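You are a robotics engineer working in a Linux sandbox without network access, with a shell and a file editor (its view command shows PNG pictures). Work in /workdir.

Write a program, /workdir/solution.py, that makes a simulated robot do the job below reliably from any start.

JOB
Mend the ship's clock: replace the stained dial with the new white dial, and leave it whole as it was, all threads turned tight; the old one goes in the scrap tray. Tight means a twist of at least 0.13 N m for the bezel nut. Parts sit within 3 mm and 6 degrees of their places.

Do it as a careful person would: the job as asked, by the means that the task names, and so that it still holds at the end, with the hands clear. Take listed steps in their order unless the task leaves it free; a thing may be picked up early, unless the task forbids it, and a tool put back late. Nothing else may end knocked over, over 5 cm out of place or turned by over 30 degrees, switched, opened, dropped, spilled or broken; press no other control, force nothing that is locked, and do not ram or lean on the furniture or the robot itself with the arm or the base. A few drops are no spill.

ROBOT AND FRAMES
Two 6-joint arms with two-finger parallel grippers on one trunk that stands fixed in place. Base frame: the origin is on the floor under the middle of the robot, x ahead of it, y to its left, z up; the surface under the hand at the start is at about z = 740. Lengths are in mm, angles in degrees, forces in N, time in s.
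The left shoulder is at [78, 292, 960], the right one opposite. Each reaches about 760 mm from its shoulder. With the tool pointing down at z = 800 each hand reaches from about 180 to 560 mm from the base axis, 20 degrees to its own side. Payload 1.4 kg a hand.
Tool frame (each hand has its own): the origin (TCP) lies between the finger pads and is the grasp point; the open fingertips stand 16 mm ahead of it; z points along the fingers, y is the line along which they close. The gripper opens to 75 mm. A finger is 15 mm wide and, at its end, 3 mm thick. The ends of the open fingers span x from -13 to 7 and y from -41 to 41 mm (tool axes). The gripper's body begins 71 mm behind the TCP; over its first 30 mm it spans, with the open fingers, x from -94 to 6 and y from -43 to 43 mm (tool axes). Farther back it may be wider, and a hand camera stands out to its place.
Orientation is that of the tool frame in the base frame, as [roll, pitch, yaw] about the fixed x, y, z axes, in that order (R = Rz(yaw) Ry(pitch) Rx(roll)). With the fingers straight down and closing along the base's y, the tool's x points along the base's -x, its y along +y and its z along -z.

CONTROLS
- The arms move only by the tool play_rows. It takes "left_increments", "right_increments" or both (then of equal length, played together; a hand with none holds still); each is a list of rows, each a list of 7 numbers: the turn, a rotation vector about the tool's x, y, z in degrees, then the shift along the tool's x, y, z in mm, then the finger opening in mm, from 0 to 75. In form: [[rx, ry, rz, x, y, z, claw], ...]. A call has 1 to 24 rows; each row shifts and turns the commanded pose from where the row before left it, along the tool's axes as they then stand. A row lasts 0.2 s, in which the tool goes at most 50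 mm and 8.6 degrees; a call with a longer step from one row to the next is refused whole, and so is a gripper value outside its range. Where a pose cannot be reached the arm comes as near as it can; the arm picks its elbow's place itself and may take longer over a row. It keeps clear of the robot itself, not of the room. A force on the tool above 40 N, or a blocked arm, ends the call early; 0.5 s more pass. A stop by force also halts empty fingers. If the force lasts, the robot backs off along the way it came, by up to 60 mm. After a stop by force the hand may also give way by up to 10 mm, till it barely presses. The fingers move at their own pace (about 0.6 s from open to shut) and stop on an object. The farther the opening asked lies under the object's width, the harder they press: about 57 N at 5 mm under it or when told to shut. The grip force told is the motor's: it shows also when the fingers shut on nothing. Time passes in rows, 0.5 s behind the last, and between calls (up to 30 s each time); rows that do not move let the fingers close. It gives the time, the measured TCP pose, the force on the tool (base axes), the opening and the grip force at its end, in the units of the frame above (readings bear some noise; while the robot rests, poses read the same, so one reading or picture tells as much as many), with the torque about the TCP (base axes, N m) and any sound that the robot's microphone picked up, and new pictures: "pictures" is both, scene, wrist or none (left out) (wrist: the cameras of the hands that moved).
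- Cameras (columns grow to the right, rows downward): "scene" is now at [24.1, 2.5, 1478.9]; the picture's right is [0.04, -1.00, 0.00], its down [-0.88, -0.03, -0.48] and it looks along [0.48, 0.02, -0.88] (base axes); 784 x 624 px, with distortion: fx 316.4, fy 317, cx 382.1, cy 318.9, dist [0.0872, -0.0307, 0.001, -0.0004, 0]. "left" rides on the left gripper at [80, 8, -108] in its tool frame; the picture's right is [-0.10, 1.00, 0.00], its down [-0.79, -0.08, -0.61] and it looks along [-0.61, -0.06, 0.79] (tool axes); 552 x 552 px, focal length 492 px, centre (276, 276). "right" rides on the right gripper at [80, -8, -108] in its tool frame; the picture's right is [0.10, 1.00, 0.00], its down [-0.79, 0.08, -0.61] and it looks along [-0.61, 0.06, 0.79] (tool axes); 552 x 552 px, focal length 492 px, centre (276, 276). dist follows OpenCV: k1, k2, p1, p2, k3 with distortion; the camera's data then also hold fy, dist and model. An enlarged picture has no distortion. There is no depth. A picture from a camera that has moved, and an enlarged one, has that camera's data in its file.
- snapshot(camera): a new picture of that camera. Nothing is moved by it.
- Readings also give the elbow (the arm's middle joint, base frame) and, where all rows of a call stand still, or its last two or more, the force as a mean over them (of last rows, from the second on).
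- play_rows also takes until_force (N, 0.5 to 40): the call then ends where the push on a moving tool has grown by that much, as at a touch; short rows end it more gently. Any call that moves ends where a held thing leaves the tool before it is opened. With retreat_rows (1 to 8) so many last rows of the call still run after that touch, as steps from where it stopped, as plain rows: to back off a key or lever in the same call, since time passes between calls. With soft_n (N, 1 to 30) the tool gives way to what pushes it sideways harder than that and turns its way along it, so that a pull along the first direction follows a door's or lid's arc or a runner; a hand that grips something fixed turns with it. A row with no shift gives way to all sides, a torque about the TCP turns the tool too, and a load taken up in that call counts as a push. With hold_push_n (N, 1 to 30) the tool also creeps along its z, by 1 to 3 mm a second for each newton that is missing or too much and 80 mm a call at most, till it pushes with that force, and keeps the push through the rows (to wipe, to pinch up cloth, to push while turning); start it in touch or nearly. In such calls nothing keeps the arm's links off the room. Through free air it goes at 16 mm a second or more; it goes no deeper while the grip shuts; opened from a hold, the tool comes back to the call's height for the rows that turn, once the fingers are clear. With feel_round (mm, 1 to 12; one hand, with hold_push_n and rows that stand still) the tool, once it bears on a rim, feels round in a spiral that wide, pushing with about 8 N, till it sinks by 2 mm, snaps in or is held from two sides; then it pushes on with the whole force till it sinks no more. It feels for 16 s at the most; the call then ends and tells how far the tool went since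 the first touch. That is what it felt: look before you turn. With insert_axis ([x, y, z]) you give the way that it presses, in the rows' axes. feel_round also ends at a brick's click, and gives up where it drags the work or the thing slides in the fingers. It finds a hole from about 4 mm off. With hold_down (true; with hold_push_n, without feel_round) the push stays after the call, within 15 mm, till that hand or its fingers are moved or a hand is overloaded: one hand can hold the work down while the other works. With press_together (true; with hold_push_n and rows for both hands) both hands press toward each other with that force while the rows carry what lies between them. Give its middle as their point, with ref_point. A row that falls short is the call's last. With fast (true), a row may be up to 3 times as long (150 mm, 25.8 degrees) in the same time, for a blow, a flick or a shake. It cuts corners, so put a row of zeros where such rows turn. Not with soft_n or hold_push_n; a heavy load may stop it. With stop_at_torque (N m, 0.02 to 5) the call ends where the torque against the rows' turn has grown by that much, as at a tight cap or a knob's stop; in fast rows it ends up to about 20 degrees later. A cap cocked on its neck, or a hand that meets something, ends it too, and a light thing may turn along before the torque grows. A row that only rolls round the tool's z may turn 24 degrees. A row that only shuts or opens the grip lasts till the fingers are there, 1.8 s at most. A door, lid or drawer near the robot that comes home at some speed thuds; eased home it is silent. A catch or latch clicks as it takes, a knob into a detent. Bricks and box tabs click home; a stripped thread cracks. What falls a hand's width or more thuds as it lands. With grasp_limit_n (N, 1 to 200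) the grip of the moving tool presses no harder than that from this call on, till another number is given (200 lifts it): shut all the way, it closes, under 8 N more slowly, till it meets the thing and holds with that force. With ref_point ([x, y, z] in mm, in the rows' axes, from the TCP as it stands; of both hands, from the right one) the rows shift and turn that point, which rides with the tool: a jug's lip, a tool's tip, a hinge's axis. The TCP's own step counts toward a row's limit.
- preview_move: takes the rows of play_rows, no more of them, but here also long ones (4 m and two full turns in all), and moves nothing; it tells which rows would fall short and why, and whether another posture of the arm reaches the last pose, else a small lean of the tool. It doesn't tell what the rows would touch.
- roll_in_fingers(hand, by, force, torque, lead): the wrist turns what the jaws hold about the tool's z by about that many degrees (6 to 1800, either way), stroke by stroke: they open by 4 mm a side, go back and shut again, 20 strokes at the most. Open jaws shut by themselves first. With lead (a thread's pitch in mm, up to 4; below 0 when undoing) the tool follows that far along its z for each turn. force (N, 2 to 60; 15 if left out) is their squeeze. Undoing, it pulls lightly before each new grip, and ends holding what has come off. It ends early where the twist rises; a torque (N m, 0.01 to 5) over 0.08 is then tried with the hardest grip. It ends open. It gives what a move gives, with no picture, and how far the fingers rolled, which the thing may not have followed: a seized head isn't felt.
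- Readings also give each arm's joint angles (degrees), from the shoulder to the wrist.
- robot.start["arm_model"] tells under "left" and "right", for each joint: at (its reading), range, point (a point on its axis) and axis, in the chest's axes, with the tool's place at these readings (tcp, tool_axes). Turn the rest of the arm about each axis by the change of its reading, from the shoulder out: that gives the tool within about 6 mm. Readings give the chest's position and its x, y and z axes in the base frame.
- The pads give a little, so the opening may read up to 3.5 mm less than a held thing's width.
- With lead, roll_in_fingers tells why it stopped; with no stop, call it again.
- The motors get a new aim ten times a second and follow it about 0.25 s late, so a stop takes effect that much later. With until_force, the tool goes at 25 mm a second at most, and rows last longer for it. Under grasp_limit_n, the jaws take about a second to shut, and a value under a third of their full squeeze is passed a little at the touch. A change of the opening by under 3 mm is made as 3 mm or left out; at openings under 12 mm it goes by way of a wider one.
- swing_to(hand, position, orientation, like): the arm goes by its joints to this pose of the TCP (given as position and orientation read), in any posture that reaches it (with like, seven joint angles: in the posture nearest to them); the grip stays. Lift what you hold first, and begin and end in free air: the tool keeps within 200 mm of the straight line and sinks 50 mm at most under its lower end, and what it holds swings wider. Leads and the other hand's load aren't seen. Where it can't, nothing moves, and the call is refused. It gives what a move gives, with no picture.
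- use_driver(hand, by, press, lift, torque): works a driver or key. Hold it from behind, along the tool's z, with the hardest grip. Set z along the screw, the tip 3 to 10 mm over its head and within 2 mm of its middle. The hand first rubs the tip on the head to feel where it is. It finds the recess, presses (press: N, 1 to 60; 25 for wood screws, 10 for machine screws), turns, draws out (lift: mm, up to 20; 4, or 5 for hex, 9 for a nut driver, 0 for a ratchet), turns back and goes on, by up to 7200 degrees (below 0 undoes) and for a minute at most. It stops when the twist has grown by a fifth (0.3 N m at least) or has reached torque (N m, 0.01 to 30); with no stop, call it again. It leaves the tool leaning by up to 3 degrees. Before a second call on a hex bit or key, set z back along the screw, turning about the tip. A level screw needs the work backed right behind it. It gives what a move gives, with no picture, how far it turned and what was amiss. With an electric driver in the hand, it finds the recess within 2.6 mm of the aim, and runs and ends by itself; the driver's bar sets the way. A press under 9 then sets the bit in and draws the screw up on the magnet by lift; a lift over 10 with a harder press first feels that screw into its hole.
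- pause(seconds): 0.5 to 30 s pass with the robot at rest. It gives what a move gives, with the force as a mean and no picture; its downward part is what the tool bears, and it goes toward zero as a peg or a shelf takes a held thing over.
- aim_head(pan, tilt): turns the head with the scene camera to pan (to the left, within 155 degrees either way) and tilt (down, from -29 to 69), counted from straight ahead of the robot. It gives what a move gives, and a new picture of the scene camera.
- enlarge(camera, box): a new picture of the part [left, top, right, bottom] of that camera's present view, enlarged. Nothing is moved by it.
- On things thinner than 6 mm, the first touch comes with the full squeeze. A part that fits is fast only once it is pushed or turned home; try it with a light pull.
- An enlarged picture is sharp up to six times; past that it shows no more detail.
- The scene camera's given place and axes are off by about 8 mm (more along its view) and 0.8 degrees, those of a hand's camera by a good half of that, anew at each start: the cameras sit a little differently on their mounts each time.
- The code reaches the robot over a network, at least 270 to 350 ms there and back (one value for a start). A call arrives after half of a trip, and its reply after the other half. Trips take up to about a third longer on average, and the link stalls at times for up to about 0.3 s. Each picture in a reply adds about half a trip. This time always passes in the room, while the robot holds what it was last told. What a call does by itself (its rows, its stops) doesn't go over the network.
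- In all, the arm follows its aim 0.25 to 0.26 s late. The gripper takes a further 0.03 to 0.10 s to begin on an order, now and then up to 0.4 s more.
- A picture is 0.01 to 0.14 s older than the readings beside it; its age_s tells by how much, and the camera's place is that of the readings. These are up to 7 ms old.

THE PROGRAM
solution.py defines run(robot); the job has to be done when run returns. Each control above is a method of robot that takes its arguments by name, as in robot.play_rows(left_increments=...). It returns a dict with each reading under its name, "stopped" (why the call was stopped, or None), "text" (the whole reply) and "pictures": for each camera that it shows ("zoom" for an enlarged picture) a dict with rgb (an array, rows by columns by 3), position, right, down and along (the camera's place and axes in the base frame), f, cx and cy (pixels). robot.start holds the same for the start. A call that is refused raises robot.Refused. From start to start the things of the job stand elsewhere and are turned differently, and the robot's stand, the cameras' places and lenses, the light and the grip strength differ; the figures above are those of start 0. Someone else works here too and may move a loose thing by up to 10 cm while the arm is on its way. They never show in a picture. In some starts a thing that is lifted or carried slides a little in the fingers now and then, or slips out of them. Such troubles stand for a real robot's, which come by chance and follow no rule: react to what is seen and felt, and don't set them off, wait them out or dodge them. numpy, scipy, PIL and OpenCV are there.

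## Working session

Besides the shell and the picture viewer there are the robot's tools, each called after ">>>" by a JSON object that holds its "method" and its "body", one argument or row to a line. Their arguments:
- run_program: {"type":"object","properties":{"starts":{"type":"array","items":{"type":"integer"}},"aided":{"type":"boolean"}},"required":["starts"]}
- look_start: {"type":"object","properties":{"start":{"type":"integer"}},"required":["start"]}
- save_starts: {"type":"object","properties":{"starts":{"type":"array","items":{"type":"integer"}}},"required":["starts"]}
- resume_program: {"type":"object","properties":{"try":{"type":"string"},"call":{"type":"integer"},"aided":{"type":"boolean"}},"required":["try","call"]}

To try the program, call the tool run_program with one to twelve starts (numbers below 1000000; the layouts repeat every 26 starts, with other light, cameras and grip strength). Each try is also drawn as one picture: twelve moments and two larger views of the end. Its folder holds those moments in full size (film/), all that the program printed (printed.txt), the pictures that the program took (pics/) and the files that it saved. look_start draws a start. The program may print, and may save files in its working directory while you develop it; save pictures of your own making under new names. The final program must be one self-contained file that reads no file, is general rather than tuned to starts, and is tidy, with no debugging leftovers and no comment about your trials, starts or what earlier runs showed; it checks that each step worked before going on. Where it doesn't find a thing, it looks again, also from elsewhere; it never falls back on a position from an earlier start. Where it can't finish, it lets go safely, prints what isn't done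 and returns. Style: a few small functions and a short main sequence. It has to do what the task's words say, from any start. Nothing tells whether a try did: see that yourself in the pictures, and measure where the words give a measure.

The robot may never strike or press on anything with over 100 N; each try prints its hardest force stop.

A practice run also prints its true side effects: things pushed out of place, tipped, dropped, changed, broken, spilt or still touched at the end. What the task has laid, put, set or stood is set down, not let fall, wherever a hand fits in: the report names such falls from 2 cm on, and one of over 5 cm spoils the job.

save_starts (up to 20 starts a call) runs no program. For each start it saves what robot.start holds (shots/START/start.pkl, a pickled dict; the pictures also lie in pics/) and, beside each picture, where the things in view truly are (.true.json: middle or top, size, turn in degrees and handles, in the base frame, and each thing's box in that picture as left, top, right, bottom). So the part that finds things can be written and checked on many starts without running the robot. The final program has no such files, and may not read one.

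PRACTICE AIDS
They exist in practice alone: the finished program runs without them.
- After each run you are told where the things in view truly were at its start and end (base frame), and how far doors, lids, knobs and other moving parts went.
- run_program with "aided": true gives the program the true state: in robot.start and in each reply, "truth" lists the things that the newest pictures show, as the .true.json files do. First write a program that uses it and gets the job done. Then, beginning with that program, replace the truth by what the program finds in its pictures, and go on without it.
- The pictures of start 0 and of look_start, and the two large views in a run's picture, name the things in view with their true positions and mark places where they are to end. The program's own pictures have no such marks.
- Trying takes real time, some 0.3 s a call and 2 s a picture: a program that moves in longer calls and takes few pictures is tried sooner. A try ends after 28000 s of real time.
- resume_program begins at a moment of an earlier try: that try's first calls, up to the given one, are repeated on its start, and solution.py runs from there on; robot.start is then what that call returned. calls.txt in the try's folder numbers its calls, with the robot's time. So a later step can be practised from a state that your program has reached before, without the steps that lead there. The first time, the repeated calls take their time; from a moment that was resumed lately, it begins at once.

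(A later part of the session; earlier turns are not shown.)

```bash
cd /workdir && grep -B4 "clock is not in its place" runs/0[234]*/log.txt | cut -c1-170 | grep -v "^--" | tail -70; ls runs/048_start192/pics/*.png | sed 's/.*\///; s/.png//' | awk -F_ '$1+0>=400 && $1+0<=680' | sort -n | tr '\n' ' '; echo; ls runs/041_start177/pics/*.png | sed 's/.*\///; s/.png//' | awk -F_ '$1+0>=400 && $1+0<=520' | sort -n | tr '\n' ' '
```

```text
runs/020_start3/log.txt-      fit@543 q=0.94 n=105 [ 5.53  0.52 -4.04  0.08  0.22  0.25]
runs/020_start3/log.txt-      fit@544 q=0.63 n=1112 [-0.59 -0.26  0.11  0.17 -0.09 -0.35  0.16  0.38  0.19]
runs/020_start3/log.txt-      fit@546 q=0.59 n=909 [-0.    0.02 -0.01 -0.11  0.05  0.05 -0.04 -0.03  0.  ]
runs/020_start3/log.txt-      fit@546 q=0.59 n=909 [-0.11  0.63 -0.99 -0.    0.07  0.   -0.1  -0.06  0.01]
runs/020_start3/log.txt:install: the clock is not in its place
runs/020_start3/log.txt-      fit@548 q=0.91 n=105 [ 5.69  1.01 -3.54  0.11  0.23  0.26]
runs/020_start3/log.txt-      fit@549 q=0.61 n=1109 [-0.12  0.16  0.01 -0.07 -0.05  0.12 -0.2   0.1   0.05]
runs/020_start3/log.txt-      fit@551 q=0.58 n=898 [ 0.01  0.01 -0.    0.02  0.06  0.04 -0.03 -0.07 -0.02]
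runs/020_start3/log.txt-      fit@551 q=0.59 n=898 [ 0.08  0.27  0.1   0.    0.07  0.02 -0.05 -0.08  0.01]
runs/020_start3/log.txt:install: the clock is not in its place
runs/020_start3/log.txt-      fit@553 q=0.93 n=105 [ 5.6   0.66 -3.68  0.1   0.22  0.24]
runs/020_start3/log.txt-      fit@554 q=0.61 n=1116 [ 0.14 -0.4  -0.04  0.04  0.18 -0.3   0.33  0.07 -0.07]
runs/020_start3/log.txt-      fit@556 q=0.59 n=908 [-0.02  0.02  0.   -0.01  0.06  0.07 -0.05 -0.13  0.05]
runs/020_start3/log.txt-      fit@556 q=0.59 n=909 [-0.07  0.98 -0.12 -0.    0.09 -0.   -0.14 -0.15  0.01]
runs/020_start3/log.txt:install: the clock is not in its place
runs/020_start3/log.txt-      fit@558 q=0.92 n=105 [ 5.64  0.43 -3.84  0.09  0.22  0.24]
runs/020_start3/log.txt-      fit@559 q=0.62 n=1112 [-0.03  0.11  0.01 -0.01 -0.04  0.09 -0.11 -0.15  0.03]
runs/020_start3/log.txt-      fit@561 q=0.57 n=903 [-0.    0.01  0.01  0.02  0.06  0.05 -0.04 -0.08  0.02]
runs/020_start3/log.txt-      fit@561 q=0.57 n=903 [ 0.01  0.62  0.22  0.    0.08  0.01 -0.1  -0.07  0.01]
runs/020_start3/log.txt:install: the clock is not in its place
runs/020_start8/log.txt-[179 474s 1771r] DONE [('clock case', [368, 95, 783], -60, 0), ('hour hand', [265, 196, 744], 0, 0)] [281.37 186.89 739.1   -0.11   0.1  145.63]
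runs/020_start8/log.txt-[179 474s 1771r] STEP 6 scrap stained dial
runs/020_start8/log.txt-      fit@182 q=0.47 n=543 [ 0.07  0.04 -0.11 -0.22 -0.08 -0.43 -0.47  0.04  0.04]
runs/020_start8/log.txt-      fit@182 q=0.49 n=533 [ 0.59  0.37 -3.6  -0.   -0.07 -0.13 -0.19  0.02 -0.  ]
runs/020_start8/log.txt:scrap: the clock is not in its place
runs/021_start17/log.txt-[18 41s 81r] [('clock case', [489, 79, 783], -141, 0), ('white dial', [480, 332, 745], -134, 0)]
runs/021_start17/log.txt-[18 41s 81r] STEP 0 unscrew bezel nut
runs/021_start17/log.txt-      fit@20 q=0.30 n=600 [-0.04  0.06 -0.09 -0.19  0.22 -0.3  -0.57  0.06 -0.13]
runs/021_start17/log.txt-      fit@20 q=0.47 n=716 [-1.01  8.49 -6.32 -0.44  0.68  0.07 -0.38  0.1  -0.15]
runs/021_start17/log.txt:unscrew: the clock is not in its place
runs/025_start19/log.txt-[187 518s 2060r] gauge minute hand -> [-0.12 -0.18  0.78  0.81 -0.72 -0.25] tip [387.51  24.78 140.95] head -40.3 z [ 3.86 -3.43] aim-read [-1.98
runs/025_start19/log.txt-[187 518s 2060r] SEEK minute hand [386.33  24.07 796.  ] yaw -94 tilt 0 home [('minute hand', [378, 10, 800], -122, 0)]
runs/025_start19/log.txt-      fit@190 q=0.22 n=921 [ 0.    0.05 -0.07 -0.46  0.09 -0.19 -0.35  0.22 -0.06]
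runs/025_start19/log.txt-      fit@190 q=0.35 n=858 [-3.47 11.62 -9.58 -0.53  0.82 -0.07 -0.69  0.11 -0.14]
runs/025_start19/log.txt:take_off: the clock is not in its place
runs/025_start22/log.txt-[186 521s 2116r] gauge minute hand -> [ 0.31 -0.13 -0.47 -0.15 -0.95  0.25] tip [373.76  50.17 141.06] head -38.7 z [ 3.86 -3.13] aim-read [-1.38
runs/025_start22/log.txt-[186 521s 2116r] SEEK minute hand [370.39  47.16 796.  ] yaw -44 tilt 0 home [('minute hand', [362, 25, 800], -77, 0)]
runs/025_start22/log.txt-      fit@189 q=0.21 n=825 [-0.03 -0.01 -0.04 -0.21 -0.31 -0.31 -0.18  0.1  -0.04]
runs/025_start22/log.txt-      fit@189 q=0.48 n=740 [-0.53  3.7  -6.74 -0.04 -0.26 -0.58 -0.65 -0.01  0.06]
runs/025_start22/log.txt:take_off: the clock is not in its place
runs/025_start22/log.txt-[222 615s 2310r] gauge minute hand -> [ 0.19 -0.09 -0.62 -0.23 -0.75  0.17] tip [361.55  44.12 142.13] head -40.7 z [ 3.85 -3.71] aim-read [-0.36
runs/025_start22/log.txt-[222 615s 2310r] SEEK minute hand [359.91  41.18 796.  ] yaw -41 tilt 0 home [('minute hand', [347, 17, 800], -73, 0)]
runs/025_start22/log.txt-      fit@225 q=0.18 n=956 [-0.03  0.01 -0.1  -0.24  0.03 -0.44 -0.51  0.09  0.  ]
runs/025_start22/log.txt-      fit@225 q=0.39 n=812 [ -3.48   5.2  -15.86  -0.24   0.63  -0.38  -0.8    0.23   0.09]
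runs/025_start22/log.txt:take_off: the clock is not in its place
runs/027_start1/log.txt-[643 1565s 5374r] approach bezel nut tip [539.15 109.98  84.15] head 50.4 z [ 8.97 11.9 ] aim-read [-4.57 -6.69  1.02] F [2.0, -1.0, 0.3] T [0.01,
runs/027_start1/log.txt-[644 1570s 5420r]   stroke True [526.81 103.49  82.37] 47 30.1 
runs/027_start1/log.txt-      fit@645 q=0.19 n=353 [-0.01  0.07  0.07 -0.53 -0.07  0.21  0.38  0.25 -0.15]
runs/027_start1/log.txt-      fit@645 q=0.22 n=545 [-24.11  -5.97   3.2    0.3    1.88   1.02   0.07  -0.01   0.23]
runs/027_start1/log.txt:screw_on: the clock is not in its place
runs/027_start13/log.txt-[366 931s 2785r] lower white dial -> True rel[ 0.23  0.23 -1.57  0.69  0.05 -0.3 ] h=-1.0 tip [407.3   12.62  44.81] head -49.4 z [ 1.66 -1.82] a
runs/027_start13/log.txt-[368 936s 2796r] release white dial
runs/027_start13/log.txt-      fit@369 q=0.38 n=308 [-0.    0.02  0.04 -0.   -0.27 -0.    0.13  0.03  0.04]
runs/027_start13/log.txt-      fit@369 q=0.43 n=309 [ 1.48  0.58  0.92  0.02 -0.21 -0.1  -0.01  0.1  -0.01]
runs/027_start13/log.txt:install: the clock is not in its place
runs/028_start55/log.txt-[237 620s 2202r] guide white dial rel[ 0.62  0.6   3.89  0.84 -0.1  -0.36] h=4.6 tip [421.61   1.26  49.49] head -135.3 z [0.49 0.17] aim-read [-
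runs/028_start55/log.txt-      fit@240 q=0.66 n=160 [ 0.   -0.37 -0.11  0.05 -0.49  1.25]
runs/028_start55/log.txt-      fit@241 q=0.52 n=362 [ 0.01  0.   -0.01 -0.06 -0.1  -0.08 -0.08 -0.06 -0.02]
runs/028_start55/log.txt-      fit@241 q=0.51 n=362 [-0.04  0.26 -0.37 -0.03 -0.1  -0.1  -0.11 -0.1   0.  ]
runs/028_start55/log.txt:install: the clock is not in its place
runs/046_start173/log.txt-[274 864s 955r]   stroke True [554.75 101.58  83.73] 38 30.4 
runs/046_start173/log.txt-[274 864s 955r] tighten bezel nut -> True tip [554.75 101.58  83.73] head 37.9 z [15.29 11.77] aim-read [-1.54  0.6  -2.17] F [-8.3, 4.9, -1.2] 
runs/046_start173/log.txt-      fit@276 q=0.29 n=297 [-0.01 -0.    0.07 -0.21  0.38  0.39  0.33  0.1  -0.11]
runs/046_start173/log.txt-      fit@276 q=0.36 n=307 [ 3.32 -0.82  5.58 -0.08  0.26  0.33  0.35  0.09 -0.16]
runs/046_start173/log.txt:screw_on: the clock is not in its place
401_zoom 402_left 404_zoom 405_left 408_zoom 409_left 411_zoom 412_left 415_zoom 416_left 419_zoom 420_left 425_zoom 426_left 428_zoom 429_left 437_zoom 439_zoom 441_zoom 444_zoom 446_zoom 454_zoom 456_zoom 457_right 459_zoom 460_right 462_zoom 463_right 465_zoom 466_right 470_zoom 471_right 474_zoom 475_right 479_zoom 480_right 482_zoom 483_right 485_zoom 486_right 488_zoom 489_right 493_zoom 494_right 497_zoom 498_right 503_zoom 504_right 506_zoom 507_right 509_zoom 510_right 512_zoom 513_right 517_zoom 518_right 521_zoom 522_right 526_zoom 527_right 529_zoom 530_right 532_zoom 533_right 535_zoom 536_right 540_zoom 541_right 544_zoom 545_right 556_left 557_left 560_zoom 562_zoom 565_zoom 568_zoom 571_zoom 573_zoom 575_zoom 577_zoom 580_zoom 582_zoom 589_zoom 591_zoom 592_left 595_zoom 596_left 598_zoom 599_left 601_zoom 602_left 605_zoom 606_left 609_zoom 610_left 613_zoom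 614_left 617_left 618_zoom 621_zoom 623_zoom 630_zoom 632_zoom 633_right 635_zoom 636_right 638_zoom 639_right 641_zoom 642_right 645_zoom 646_right 649_right 650_zoom 653_left 655_left 661_left 666_left 671_left 680_left 
403_zoom 405_zoom 406_left 409_zoom 410_left 412_zoom 413_left 415_zoom 416_left 419_zoom 420_left 423_zoom 424_left 429_zoom 430_left 432_zoom 433_left 435_zoom 436_left 438_zoom 439_left 446_zoom 449_zoom 451_zoom 453_zoom 455_zoom 461_zoom 463_zoom 464_left 466_zoom 467_left 469_zoom 470_left 472_zoom 473_left 477_zoom 478_left 481_zoom 482_left 485_zoom 486_left 489_left 490_zoom 493_zoom 495_zoom 503_zoom 505_zoom 506_right 508_zoom 509_right 511_zoom 512_right 514_zoom 515_right 518_zoom 519_right 
```

```bash
cd /workdir; ls; wc -l src/*; cat build.sh; diff -r src src_048
```

```text
build.sh
crop.py
dev
ins.py
lay.py
lg.sh
log.txt
mont.py
mt.py
ov.py
pics
pm.py
pull.py
rows.py
runs
shots
solution.py
solution_final_031.py
solution_final_036.py
solution_final_040.py
solution_final_047.py
solution_final_048.py
src
src_020
src_021
src_024
src_025
src_026
src_027
src_028
src_029
src_030
src_031
src_034
src_035
src_036
src_040
src_047
src_048
start0
tmp
   83 src/a_geom.py
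  122 src/b_shapes.py
  134 src/c_vision.py
  289 src/d_arm.py
   68 src/e_table.py
  622 src/f_job.py
  130 src/g_nut.py
  185 src/h_main.py
 1633 total
#!/bin/bash
cat src/[a-y]_*.py dev/tail.py "$@" > solution.py
diff -r src/f_job.py src_048/f_job.py
22d21
<         self.turn = self.lead = 0.0  # a hand stands turned by so much, and is aimed ahead of the turn that pressing gives it
26,29d24
<     def lodged(self):
<         """Its pose in the clock, while it is at home."""
<         return up(self.out) @ self.home @ flat(0, 0, 0, self.turn)
< 
107c102
<         return self.clock @ part.lodged() if part.pose is None else part.pose
---
>         return self.clock @ up(part.out) @ part.home if part.pose is None else part.pose
114c109
<                 shape += part.shape.placed(part.lodged())
---
>                 shape += part.shape.placed(up(part.out) @ part.home)
275d269
<         part.turn = yaw_of(off) if part in self.hands else 0.0
511c505
<         return part.height(inv(self.clock @ part.lodged()) @ part.arm.pose() @ part.held)
---
>         return part.height(inv(self.clock @ up(part.out) @ part.home) @ part.arm.pose() @ part.held)
568,569d561
<         if off is not None:
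<             part.lead -= np.clip(0.7 * part.turn, -6, 6)
diff -r src/h_main.py src_048/h_main.py
78c78
<         return abs((inv(bench.tray.pose) @ bench.pose(dial))[:2, 3]).max() < 21 and tilt_of(bench.pose(dial)) < 5
---
>         return abs((inv(bench.tray.pose) @ bench.pose(dial))[:2, 3]).max() < 24
84d83
<     bench.seek(dial)
86c85
<         raise Trouble('the stained dial does not lie flat in the tray')
---
>         raise Trouble('the stained dial is not in the tray')
106c105
<     bench.seat(part, part.home @ flat(0, 0, 0, part.lead))
---
>     bench.seat(part, part.home)
120c119
<     """Find the clock and all loose things anew, and then clear away those that crowd a part."""
---
>     """Find the clock and the other loose things anew, and clear away those that crowd a part."""
122,123d120
<     found = [other for other in sorted(bench.loose(part), key=lambda other: -other.size) if bench.search(other)]
<     bench.search(part)
125,126c122,123
<     for other in found:
<         if other in bench.loose() and other not in (bench.tray, bench.old):
---
>     for other in sorted(bench.loose(part), key=lambda other: -other.size):
>         if bench.search(other) and other in bench.loose() and other not in (bench.tray, bench.old):
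```

```bash
cd /workdir; cat src/f_job.py
```

```text
# ---------------------------------------------------------------- the parts

FACE = 45.5  # the height of the dial's face in the clock
PITCH, THREAD = 0.8, 5.0  # of a stud; above its thread it ends in a plain tip
BACK, FORE = -31, 37  # the hand can lean this far before its body, or its camera, meets the table


class Part:
    """A loose thing. Its pose is None while it sits at home in the clock."""

    def __init__(self, name, shape, size, period, home=None, rise=0, width=0, grips=(), marks=((0, 0, 0),), slack=2.5, falls=()):
        self.name, self.shape, self.size, self.home = name, shape, size, home
        self.period = period  # it looks the same when turned by this angle
        self.small = size < 45  # then a picture does not tell its distance well
        self.rise = rise  # this far over its home it meets the studs or the arbor
        self.width = width
        self.places = grips  # for the fingertips: x, y, z, heading
        self.marks, self.slack = np.array(marks), slack  # it is led by the first mark, and down when all are within slack
        self.rests = [shape.grounded(frame(turn=(0, dip, 0)) @ frame(turn=(roll, 0, 0))) for roll, dip in falls]
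        self.astray = False  # it has fallen, and does not stand upright on the table
        self.out = 0.0  # a nut stands this far up its thread
        self.turn = self.lead = 0.0  # a hand stands turned by so much, and is aimed ahead of the turn that pressing gives it
        self.misses = 0
        self.pose = self.arm = self.held = None

    def lodged(self):
        """Its pose in the clock, while it is at home."""
        return up(self.out) @ self.home @ flat(0, 0, 0, self.turn)

    def tumbled(self):
        return self.small and self.astray and tilt_of(self.pose) > 35

    def hemmed_in(self):
        return self.small and self.astray and not self.tumbled()

    @property
    def opening(self):
        return self.width + (7 if self.hemmed_in() else 11)

    def grips(self, lean):
        if self.tumbled():
            tools = self.across(self.pose, lean)
        elif self.hemmed_in():
            tools = (tips_at(self.pose[:3, 3] + (*polar(ahead, heading), 1 + abs(lean) / 12), heading, lean)
                     for heading in range(0, 360, 15) for ahead in (0, 3, -2))
        else:
            return [tips_at((x, y, z + abs(lean) / 12), heading, lean) for x, y, z, heading in self.places]
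        return [inv(self.pose) @ tool for tool in tools]

    def across(self, pose, lean):
        """Tool poses across a tumbled part. Leaning right back, the hand faces the end that is to come up."""
        ground, overturned = self.shape.lowest(pose), tilt_of(pose) > 160
        offsets = (0, 15, 165, 180, 195, 345) if overturned and self.period else range(0, 360, 15)
        for offset in [0] if lean == BACK and (self.period or not overturned) else offsets:
            heading = bearing(pose[:2, 0 if overturned else 2]) + offset
            waist = apply(pose, (0, 0, 5.5 + 3.5 * abs(np.cos(np.radians(offset)))))
            ahead = max(1, waist[2] - ground - 3) * np.tan(np.radians(lean))
            yield tips_at((*(waist[:2] + polar(ahead, heading)), ground + abs(lean) / 12), heading, lean)

    def turns(self, steps, pose=np.eye(4)):
        """The turns to try in a search, so many steps either way at the most."""
        step, period = max(2, 150 / self.size), 360 if self.small and 35 < tilt_of(pose) < 160 else self.period
        steps = min(steps, round(period / 2 / step))
        return step * np.arange(-steps, steps + 1)

    def height(self, pose):
        """How far it stands over its home, at the most, in a pose counted from there."""
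        return (apply(pose, self.marks) - self.marks)[:, 2].max()

    def sits(self, pose):
        """Whether it is down, square and level, in a pose counted from its home."""
        return self.height(pose) < self.slack + 0.5 and abs(yaw_of(pose)) < 4 and (self.small or tilt_of(pose) < 1.3)

    def gripped(self):
        play = self.width - 4 if self.small and self.astray else min(3, 0.6 * self.width)
        return self.arm is not None and abs(self.arm.width - self.width) < play


def make_parts():
    by_rim = [(*polar(46.5, a), 3.5, a + side) for a in range(0, 360, 10) if abs(a - 90) > 15 for side in (-90, 90)]
    by_wall = [(*polar(56.7, a + side * off), 26, a + side * (off + 90)) for a in POST_ANGLES for side in (-1, 1) for off in (30, 45)]
    by_hub, by_knurl = [(0, 0, 0, a) for a in (0, 170, 180, 190)], [(0, 0, 0, a) for a in range(0, 360, 20)]
    rim, blade = [(*polar(48, a), 0) for a in range(0, 360, 90)], [(0, 0, 0), (25, 0, 0)]
    hand_falls = [(0, 0), (0, -14), (0, 15), (180, 0), (90, 7), (-90, 7), (90, -15), (-90, -15)]
    nut_falls = [(0, 0), (53, 0), (90, 0), (180, 0)]
    return ([Part(name, DIAL, 52, 0, up(44), 18, 3, by_rim, [(0, 0, 0), *rim], 2.3) for name in ('stained dial', 'white dial')]
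            + [Part('hour hand', HOUR, 30, 360, flat(0, 0, 47, 145), 15, 12, by_hub, blade, 4.5, hand_falls),
               Part('minute hand', MINUTE, 41, 360, flat(0, 0, 56, 30), 6, 12, by_hub, blade, 3.5, hand_falls),
               Part('bezel', BEZEL, 80, 120, up(44), 16, 6.5, by_wall, [(0, 0, 26), *rim], 3)]
            + [Part('bezel nut', NUT, 10, 0, flat(*post, 76), 5, 19, by_knurl, falls=nut_falls) for post in POSTS])


class Bench:
    """The clock, its parts and the tray, and the ways to handle them."""

    def __init__(self, robot):
        self.robot, self.arms = robot, [Arm(robot, side) for side in ('left', 'right')]
        self.parts, self.tray = make_parts(), Part('scrap tray', TRAY, 105, 90)
        self.old, self.new, self.hour, self.minute, self.bezel, *self.nuts = self.parts
        self.hands = [self.hour, self.minute]
        self.clock, self.table, self.berth, self.clutter = up(TABLE), None, None, None
        self.correction = np.eye(4)  # of the scene camera's place

    # ------------------------------------------------------------ knowing where things are

    def pose(self, part):
        return self.clock @ part.lodged() if part.pose is None else part.pose

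    def outline(self):
        """The clock as it now stands; loose parts close to it hide its edges."""
        shape = CASE
        for part in self.parts:
            if part.pose is None:
                shape += part.shape.placed(part.lodged())
            elif norm((part.pose - self.clock)[:3, 3]) < 140:
                shape = shape.behind(part.shape.placed(up(2) @ inv(self.clock) @ part.pose))
        return shape

    def loose(self, but=None):
        return [part for part in (*self.parts, self.tray) if part.pose is not None and part is not but]

    def handiest(self, pose):
        return sorted(self.arms, key=lambda arm: abs(norm(arm.base - pose[:2, 3]) - 330))

    def retire(self, but=None):
        """Take the arms out of the way."""
        for arm in self.arms:
            rest = tips_at((280, 370 * np.sign(arm.base[1]), 975), 0)
            if arm.adrift or (arm is not but and norm(arm.pose()[:3, 3] - rest[:3, 3]) > 40):
                arm.travel(rest)
            if arm.adrift:
                arm.agree()

    def survey(self):
        self.retire()
        self.table = Survey(self.robot, self.correction)
        return self.table

    def begin(self, pan, tilt):
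        """Find the things, and fit both arms to one place of the clock."""
        self.retire()
        self.robot.aim_head(pan=pan, tilt=tilt)
        self.correction, self.new.pose = np.eye(4), np.eye(4)
        table = self.survey()
        clock = table.find(self.outline(), table.disc(table.brass, 80, 120), range(0, 360, 8), 45)
        blades = np.vstack([apply(hand.home, np.linspace((8, 0, 1), (28, 0, 1))) for hand in self.hands])
        self.clock = max((clock @ flat(0, 0, 0, a) for a in (0, 120, 240)), key=lambda T: table.blueness(apply(T, blades)))
        looks = [(arm, self.meet(arm, (8, 2)), arm.pose()) for arm in self.handiest(clock)]
        self.clock = self.clock @ frame(*np.split(unframe(inv(self.clock) @ looks[0][1]) / 2, 2))
        for arm, place, tool in looks:
            arm.offset = arm.offset + arm.inverse(self.clock @ inv(place) @ tool)[0] - arm.inverse(tool)[0]
        self.correction = frame(self.clock[:3, 3] - clock[:3, 3])
        table = self.survey()
        self.tray.pose = table.find(TRAY, table.disc(table.red, 65, 110), range(0, 90, 10), 20)
        self.new.pose = table.find(DIAL, table.disc(table.white & ~table.leaflets, 40, 56), [0], 15)
        self.clutter = (margin_of(~table.things) < 10) & ~near(self.tray.pose, 120) & ~near(self.new.pose, 70)
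        self.berth = next(self.plans(self.bezel, self.spots(self.bezel)), None)

    def meet(self, arm, loose):
        """Look at the clock from above, however far off the arm's readings are; if it is gone, find it anew."""
        place, wrist = self.clock, [(0,) * 6 + (i, j, k) for i in (-3, 0, 3) for j in (-3, 0, 3) for k in (-3, 3)]
        for turn in (0, 0, 30, -30):
            self.retire(arm)
            arm.claw, heading = 75, arm.outward(place[:, 3]) + turn
            arm.travel(arm.aloft(tips_at((*(place[:2, 3] - polar(60, heading)), SAFE), heading, 5)))
            if arm.find_mount() > 0.8:
                quality, clock, offset = arm.sight(arm.look(), self.outline(), place, loose, 2, 45, wrist, 4)
                if quality > 0.6:
                    self.clock, arm.offset = clock, offset
                    return clock
            place, loose = self.survey().find(self.outline(), self.clock, range(-48, 49, 8), 130), (8, 3)
        raise Trouble('the clock is not in sight')

    def watch(self, arm):
        """Look at the clock; if the fit is poor, try whether it has slid or turned."""
        view, shape = arm.look(), self.outline()
        best = arm.sight(view, shape, self.clock)
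        if best[0] < 0.8:
            variants = [(a, 0, 0, 0, sag, 0, -sag) for a in range(-24, 25, 4) for sag in (-1, 0, 1)]
            moved = arm.sight(view, shape, self.clock, (5, 5), 0.5, 20, variants, 3)
            best = moved if moved[0] > best[0] + 0.04 else best
        if best[0] < 0.52:
            raise Trouble('the clock is not in its place')
        _, self.clock, arm.offset = best

    def view_of(self, arm, part, guess, span, others=()):
        """A picture of what lies near guess, in which these other parts are covered, and so are nuts near a small one."""
        view = arm.look(apply(guess, part.shape.middle), 2.2 * (part.size + span))
        for other in (*self.nuts * part.small, *others):
            rim = apply(inv(arm.pose() @ arm.mount) @ self.pose(other), other.shape.edges[:, :3])
            if other is not part and rim[:, 2].min() > 50:
                view.cover(rim, 35 if other in self.nuts and span > 25 else 8)
        if part in self.hands:
            view.keep(view.colour[..., 2] < -0.25)  # blue
        if part is self.tray:
            view.keep(view.colour[..., 1] > 0.7)  # red
        return view

    def found(self, arm, part, view, pose, widest):
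        """Take note of a fitted pose; the new dial's turn is read from its face."""
        if part is self.new:
            pose = pose @ flat(0, 0, 0, dial_turn(view, inv(arm.pose() @ arm.mount) @ pose, widest))
        part.pose = pose

    def spy(self, arm, part, span):
        """Look at a loose thing that lies as it did."""
        guess = part.pose if part.astray else flat(*part.pose[:2, 3], TABLE, yaw_of(part.pose))
        view, turns = self.view_of(arm, part, guess, span), part.turns(99 if span > 10 else 6, guess)
        loose = (span, 6 if guess[2, 3] < TABLE + 30 else 1 if part.small else 3, 3 if part.astray else 1, 60)
        quality, pose = arm.find(view, part, guess, loose, span, turns, (-5, 0, 5, 10) if len(turns) < 20 else (-3, 4))
        if quality < 0.55:
            raise Trouble(f'the {part.name} is not in its place')
        self.found(arm, part, view, pose, 180 if span > 10 else 10)

    def off_middle(self, pose):
        """How far a pose lies from the middle of the clock, or of the bezel if that is nearer."""
        return min(norm((pose - T)[:2, 3]) for T in (self.clock, self.pose(self.bezel)))

    def in_sight(self, eye, part, pose):
        """The share of a part at this pose that nothing hides from a camera."""
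        rays = np.linspace(apply(up(5) @ pose, part.shape.edges[::9, :3]), eye[:3, 3], 200)
        return 1 - self.obstacles(part).holds(rays, 0).any(0).mean()

    def landings(self, arm, part, view, place):
        """Fits of a part that has tumbled near a place, or has fallen onto something there."""
        eye = arm.pose() @ arm.mount
        if part.small:
            tops = [self.pose(self.bezel) @ up(23.5)] + [self.clock @ up(FACE)] * (self.bezel.pose is not None)
            floors = [0] + [top[2, 3] - TABLE for top in tops if norm((top - place)[:2, 3]) < 110]
            lies = [(floor, rest) for floor in floors for rest in part.rests if floor or rest[2, 0] < 0.1]  # a rim can prop a blade
            for floor, rest in lies[1:]:
                quality, pose = arm.find(view, part, up(floor) @ place @ rest, (45, 6, 5, 60), 45, part.turns(99, rest))
                sight, sunk = (eye - pose)[:3, 3], floor and max(0, TABLE + floor - part.shape.lowest(pose))
                pose = frame(sight * sunk / sight[2]) @ pose
                borne = self.off_middle(pose) < 58 if floor else not self.table.hit_by(pose[None, :3, 3])
                if borne and self.in_sight(eye, part, pose) > 0.4:
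                    yield quality, pose
        elif part is not self.tray and self.obstacles(part).holds(apply(place, (0, 0, 5)), 85):
            shifts = [(0, 0)] + [polar(35, a) for a in range(0, 360, 60)]
            for shift, height in product(shifts, (15, 55) if self.off_middle(place) < 130 else (15,)):
                pose = frame((*shift, height)) @ place
                pose = arm.find(view, part, pose, (45, 30, 30, 1), 25, (0,), range(-21, 29, 7), range(-36, 37, 6))[1]
                pose = arm.find(view, part, pose, (8, 8, 8, 1), 6, (0,), range(-6, 7, 3), range(-8, 9, 4))[1]
                quality, pose = arm.find(view, part, pose, (5, 5, 3, 60), 5, part.turns(99))
                sight, edges = (inv(pose) @ eye)[:3, 3], part.shape.edges[::4, :3]
                underside = apply(pose, np.vstack([edges * (share, share, 0) for share in (0.4, 0.7, 1)]))
                if sight[2] > 0.4 * norm(sight) and self.obstacles(part).holds(np.linspace(underside, underside - (0, 0, 12), 5), 8).any():
                    yield quality, pose

    def spot(self, arm, part, place):
        """Look for a thing that may lie anyhow near a place; returns how well it fits, or 0 if it is not there."""
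        place = flat(*place[:2, 3], TABLE, yaw_of(part.pose))
        twins = [other for pair in (self.hands, (self.old, self.new)) for other in pair if part in pair]
        view = self.view_of(arm, part, up(20) @ place, 55, twins)
        usual = arm.find(view, part, place, (45, 6, 1, 60), 45, part.turns(99), (0,) if part.small else (-5, 0, 5, 10))
< truncated lines 256-325 >
...f.watch(arm)
            if self.gauge(arm, part) is not None:
                return True
        return False

    def search(self, part):
        """Look for a thing at its home, where it last was, on the clock, where the scene camera sees something, and round about.

        Other edges can pass for a fallen part, so a weak fit of one counts only if there is no better.
        """
        last = part.pose = self.pose(part)
        off, best = norm((last - self.clock)[:2, 3]), (0, last, part.astray)
        if off < 85 and self.in_clock(part):
            return True
        round_about = [frame((*polar(radius, a), 0)) @ last for radius in (80, 150) for a in range(0, 360, 4800 // radius)]
        for place in chain([last], [self.clock] * bool(off < 130), self.strays(part, last), round_about):
            quality = self.visit(part, place)
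            if quality > 0.66 * part.astray:
                return True
            best = max(best, (quality, part.pose, part.astray), key=lambda find: find[0])
        quality, part.pose, part.astray = best
        return quality > 0

    def seek(self, part):
        if not self.search(part):
            raise Trouble(f'the {part.name} is lost')

    # ------------------------------------------------------------ planning

    def obstacles(self, part):
        others = [other.shape.placed(self.pose(other)) for other in (*self.parts, self.tray) if other is not part]
        return sum(others, CASE.placed(self.clock))

    def allows(self, arm, part, tool, spare):
        """Whether the arm can bring its hand to this pose from above, with something to spare."""
        points = apply(tool, hand_points(part.opening))
        return (not self.obstacles(part).holds(points, 1.5 + spare / 4).any() and not self.table.hit_by(points)
                and min(arm.room(tool), arm.room(up(part.rise + 20) @ tool)) > max(1, spare))

    def plans(self, part, goals):
        """Arms, grips and goals (from goals(arm, grip)) that serve to take a part from where it is to there; the best first."""
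        def cost(arm, grip):
            return strain(arm, start @ grip) + 300 * abs(grip[2, 1]) * norm(grip[:2, 1])  # a grip askew is a poor one
        start = self.pose(part)
        for spare in (12, 3, -3):
            leans = (BACK, 0, 16, 26, 34) if part.tumbled() else (0, 8, 16, 24, 32)
            for lean in leans + (-14, -28) * (spare < 12 and part.pose is not None):
                for arm, grip in sorted(product(self.arms, part.grips(lean)), key=lambda option: cost(*option)):
                    if self.allows(arm, part, start @ grip, spare):
                        suitable = (goal for goal in goals(arm, grip) if self.allows(arm, part, goal @ grip, spare))
                        yield from ((arm, grip, goal) for goal in islice(suitable, 1))

    def destination(self, part, goals):
        """One of the goals that suits the grip in which a part is held."""
        arm, grip = part.arm, inv(part.held)
        for spare in (12, 1):
            for goal in goals(arm, grip):
                if self.allows(arm, part, goal @ grip, spare):
                    return goal
        raise Trouble(f'there is no place for the {part.name}')

    def spots(self, part, turn_up=False):
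        """Goals on the free mat near the clock, for a tumbled part as it lies or turned up. The bezel's berth is kept free."""
        taken = [(self.clock, 82)] + [(other.pose, min(other.size, 80)) for other in self.loose(part)]
        if self.berth and self.bezel.pose is None and part is not self.bezel:
            taken.append((self.berth[2], 90))
        start = self.pose(part)
        things = self.table.things & ~near(start, part.size + 20 if part.pose is not None else 0)
        room = margin_of((PLAN[..., 0] > 170) & ~sum((near(*circle) for circle in taken), things))[::4, ::4] - part.size
        fits = (room > min(6, 68 - part.size)) & (margin_of(self.table.area)[::4, ::4] > 25)
        places, lack = PLAN[::4, ::4][fits], np.maximum(0, 30 - room[fits])
        ways = sum(share * norm(places[:, :2] - T[:2, 3], axis=1) for share, T in ((0.6, self.clock), (0.4, start)))
        costs = ways + 12 * lack + 3 * np.maximum(0, 310 - places[:, 0])

        def goals(arm, grip):
            lie, reach, tried = np.eye(4), norm(places[:, :2] - arm.base, axis=1), []
            if part.tumbled():
                tool = part.pose @ grip
                if turn_up and tilt_of(tool) > 158:
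                    return
                swing = turn_up * min(tilt_of(part.pose), 180 - tilt_of(tool) + FORE)
                lie = part.shape.grounded(tool @ frame(turn=(0, -swing, 0)) @ inv(grip))
            for place in places[np.argsort(costs + 5 * np.maximum(0, abs(reach - 360) - 80))]:
                if len(tried) < (20 if part.small else 8) and all(norm(place - other) > 35 for other in tried):
                    tried.append(place)
                    yield from (goal for goal in turned(flat(*place) @ lie, arm, grip) if self.suits(arm, part, goal))
        return goals

    def suits(self, arm, part, goal):
        """Whether a part is clear of all else at a goal and, if tumbled, can be taken from there to be turned up."""
        edges = apply(goal, part.shape.edges[:, :3])
        return (edges[:, 0].min() > 175 and not self.obstacles(part).holds(edges, 8).any()
                and (tilt_of(goal) < 35 or any(self.allows(arm, part, tool, 8) for tool in part.across(goal, BACK))))

    # ------------------------------------------------------------ handling

    def close_in(self, arm, part, grip):
        """Bring the open fingers round a part, looking on the way."""
        self.retire(arm)
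        arm.claw = part.opening
        arm.travel(up(part.rise + 20) @ self.pose(part) @ grip)
        for span in (25, 5):
            if part.pose is None or (part.small and norm((part.pose - self.clock)[:2, 3]) < 60):
                self.watch(arm)
            if part.pose is not None:
                self.spy(arm, part, span)
            (arm.ease if span > 5 else arm.line_up)(up(14) @ self.pose(part) @ grip)
        for height in (6, 0):
            arm.ease(up(height) @ self.pose(part) @ grip)

    def take(self, arm, part, grip):
        """Close the fingers on a part. Beside a small one they first feel for the ground, which tells its height."""
        on_top = part is self.minute and norm((self.pose(part) - self.pose(self.hour))[:2, 3]) < 8
        for _ in range(3):
            self.close_in(arm, part, up(4 * on_top) @ grip)
            place = self.pose(part).copy()
            if not on_top or (arm.pose() - place @ grip)[2, 3] > 2:  # any lower, the fingers would take the hour hand too
                break
        if part.small and not on_top:
            error = arm.touch_down() - (part.shape.lowest(place) if part.tumbled() else place[2, 3])
            if error > (11 if part.astray else 6):
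                raise Trouble(f'the fingers do not get down beside the {part.name}')
            place[2, 3] += max(error, -4 if part.hemmed_in() else -99) + 1.5 * (part.pose is None)
        arm.grip(0)
        part.arm, part.held = arm, inv(arm.pose()) @ place
        part.held[1, 3] = inv(grip)[1, 3]
        if not part.gripped():
            raise Trouble(f'the fingers have missed the {part.name}')

    def pry(self, hand):
        """Lever a hand loose, for a pull would lift the clock: the fingertips stand on the dial, and their flanks hold the hub."""
        def merit(arm, grip):
            tool = up(-25) @ self.pose(hand) @ grip
            return min(15, arm.room(tool)), -strain(arm, tool)
        behind, headings = (17, range(14, 81, 22)) if hand is self.minute else (9, range(-80, 81, 20))
        grips = [tips_at((*polar(-behind, a), FACE - hand.home[2, 3]), a) for a in headings]
        arm, grip = max(product(self.arms, grips), key=lambda option: merit(*option))
        self.close_in(arm, hand, grip)
        arm.touch_down()
        arm.grip(0)
        start, heel = arm.pose(), frame((7, 0, TIP))
        for angle in range(0, 13, 2):
            arm.move(up(-25) @ start @ heel @ frame(turn=(0, -angle, 0)) @ inv(heel), 8)
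            if unframe(inv(start) @ arm.pose())[4] < -4:
                break
        arm.grip(hand.opening)
        arm.part_from(hand.opening)

    def lift(self, part):
        """Draw a part up, too lightly for the clock to come with it; where it sticks, the wrist swings."""
        arm, start, gained = part.arm, part.arm.pose(), 0
        for count in range(5):
            upright = frame(turn=0.7 * unframe(inv(arm.pose()) @ start)[3:])
            arm.toward(up(gained + 22) @ start @ upright, 5)
            arm.weave(SPIRAL if count else STILL[:1])
            arm.go()
            gained = arm.pose()[2, 3] - start[2, 3]
            if gained > part.rise + 4:
                part.pose = arm.pose() @ part.held
                return
        arm.move(start, 5)
        raise Trouble(f'the {part.name} does not come up')

    def release(self, part):
        arm, part.arm = part.arm, None
        part.pose = arm.pose() @ part.held
        arm.part_from(part.opening)

    def set_down(self, part, goal):
        part.arm.toward(up(12) @ goal @ inv(part.held), 8)
        part.arm.move(up(-10) @ goal @ inv(part.held), 3)
        self.release(part)

    def lay(self, part, goal):
        """Carry a part to goal and set it down there."""
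        arm = part.arm
        arm.travel(up(30) @ goal @ inv(part.held))
        self.inspect(part)
        self.set_down(part, goal)
        if part.astray:
            self.seek(part)
        else:
            self.spy(arm, part, 8)

    def height(self, part):
        """How far a held part stands over its home."""
        return part.height(inv(self.clock @ part.lodged()) @ part.arm.pose() @ part.held)

    def guide(self, part, pose, swings):
        """Ease a held part to a pose, and look where it and the clock then are."""
        part.arm.ease(pose @ inv(part.held), apply(part.held, part.marks[0]), swings)
        self.inspect(part)
        self.watch(part.arm)

    def hover(self, part, goal):
        """Bring a held part just over the studs or the arbor, and line it up with goal (clock frame)."""
        part.arm.travel(self.clock @ up(part.rise + 20) @ goal @ inv(part.held))
        self.inspect(part)
        self.watch(part.arm)
        for gap in (11, 5, 2.5):
            self.guide(part, self.clock @ up(part.rise + gap) @ goal, SPIRAL)

    def lower(self, part, goal, swings):
        """Let a hovering part down with a light push, so that it finds its way; tells whether it has gone home.

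        A push on leaning fingers drives them on sideways, so these take smaller steps and are drawn back.
        """
        push, lean = 0, part.small * part.arm.pose()[:2, 2]  # push: by so many mm the aim lies deeper than the part has come
        while push < 12 and self.height(part) > part.slack:
            before = self.height(part)
            depth = min(9 - 11 * norm(lean), before + 3, 14 - push)
            back = -1.5 * lean * max(0, depth - max(0, before - part.rise)) * (before > part.rise - 1.5)
            aim = self.clock @ up(before) @ goal if push < 4 or norm(lean) > 0.2 else part.pose
            self.guide(part, frame((*back, -depth)) @ aim, swings)
            push = max(0, push + depth - before + self.height(part))
            if norm((self.clock @ goal - part.pose)[:2, 3]) > (4 if self.height(part) < part.rise - 2 else 8):
                return False
        askew = part in self.hands and abs(yaw_of(inv(self.clock @ goal) @ part.pose)) > 3
        return self.height(part) <= (8 if part is self.bezel else part.slack) and not askew

    def press(self, arm):
        """Push harder and harder, till something snaps; then ease off."""
        for force in [3] * 11 + [10]:
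            if 'snap' in arm.heard or not arm.push(force):
                break
        arm.move(up(-6) @ arm.pose(), 6)

    def seat(self, part, goal):
        """Set a held part into the clock, at goal in its frame."""
        arm = part.arm
        for swings in 2 * ROSETTES:
            arm.heard = ''
            self.hover(part, goal)
            if self.lower(part, goal, swings):
                break
            self.lift(part)
        else:
            raise Trouble(f'the {part.name} does not go home')
        if part in self.hands:
            self.press(arm)
        self.release(part)
        self.watch(arm)
        off = self.gauge(arm, part)
        if off is not None:
            part.lead -= np.clip(0.7 * part.turn, -6, 6)
        if off is None or not (part in self.nuts or part.sits(off)):
            raise Trouble(f'the {part.name} does not sit right')
        if part in self.hands and 'snap' not in arm.heard.split('pop')[-1]:
            raise Trouble(f'the {part.name} has not snapped on')

    def carry(self, part, goals):
        """Take a part up, with a grip that suits one of the goals; after each miss with the next best."""
        plans = list(islice(self.plans(part, goals), part.misses + 1))
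        if not plans:
            raise Trouble(f'no grip serves for the {part.name}')
        arm, grip, _ = plans[-1]
        part.misses += 1
        if part in self.hands and part.pose is None:
            self.pry(part)
        self.take(arm, part, grip)
        self.lift(part)
        self.inspect(part)
        part.misses = 0

    def let_go(self):
        """Set down what is held, and take the hands up out of the work."""
        for part in self.parts:
            if part.gripped() and part.pose is not None:
                try:
                    if self.height(part) < part.rise + 10:
                        self.lift(part)
                    goal = self.destination(part, self.spots(part))
                    part.arm.travel(up(30) @ goal @ inv(part.held))
                    self.set_down(part, goal)
                except Trouble:
                    pass
            if part.arm:
                part.pose, part.arm = part.arm.pose() @ part.held, None
        for arm in self.arms:
            if arm.pose()[2, 3] < SAFE:
                arm.toward(arm.pose(), 12)
                arm.wait(2)
                arm.wait(3, max(arm.claw, min(75, arm.width + 11)))
                arm.toward(up(25) @ arm.pose(), 8)
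                arm.play(grasp_limit_n=200)


def strain(arm, tool):
    """How awkward a pose is for an arm."""
    return abs(wrap(heading_of(tool) - arm.outward(tool[:, 3]))) + max(0, norm(tool[:2, 3] - arm.base) - 400)


def turned(place, arm, grip):
    """A pose turned about the upright so that a grip faces outward from the arm, and then more and more across."""
    outward = arm.outward(place[:, 3]) - heading_of(place @ grip)
    return [flat(*place[:3, 3], outward + roll) @ attitude(place) for roll in (0, 30, -30, 60, -60, 88, -88)]
```

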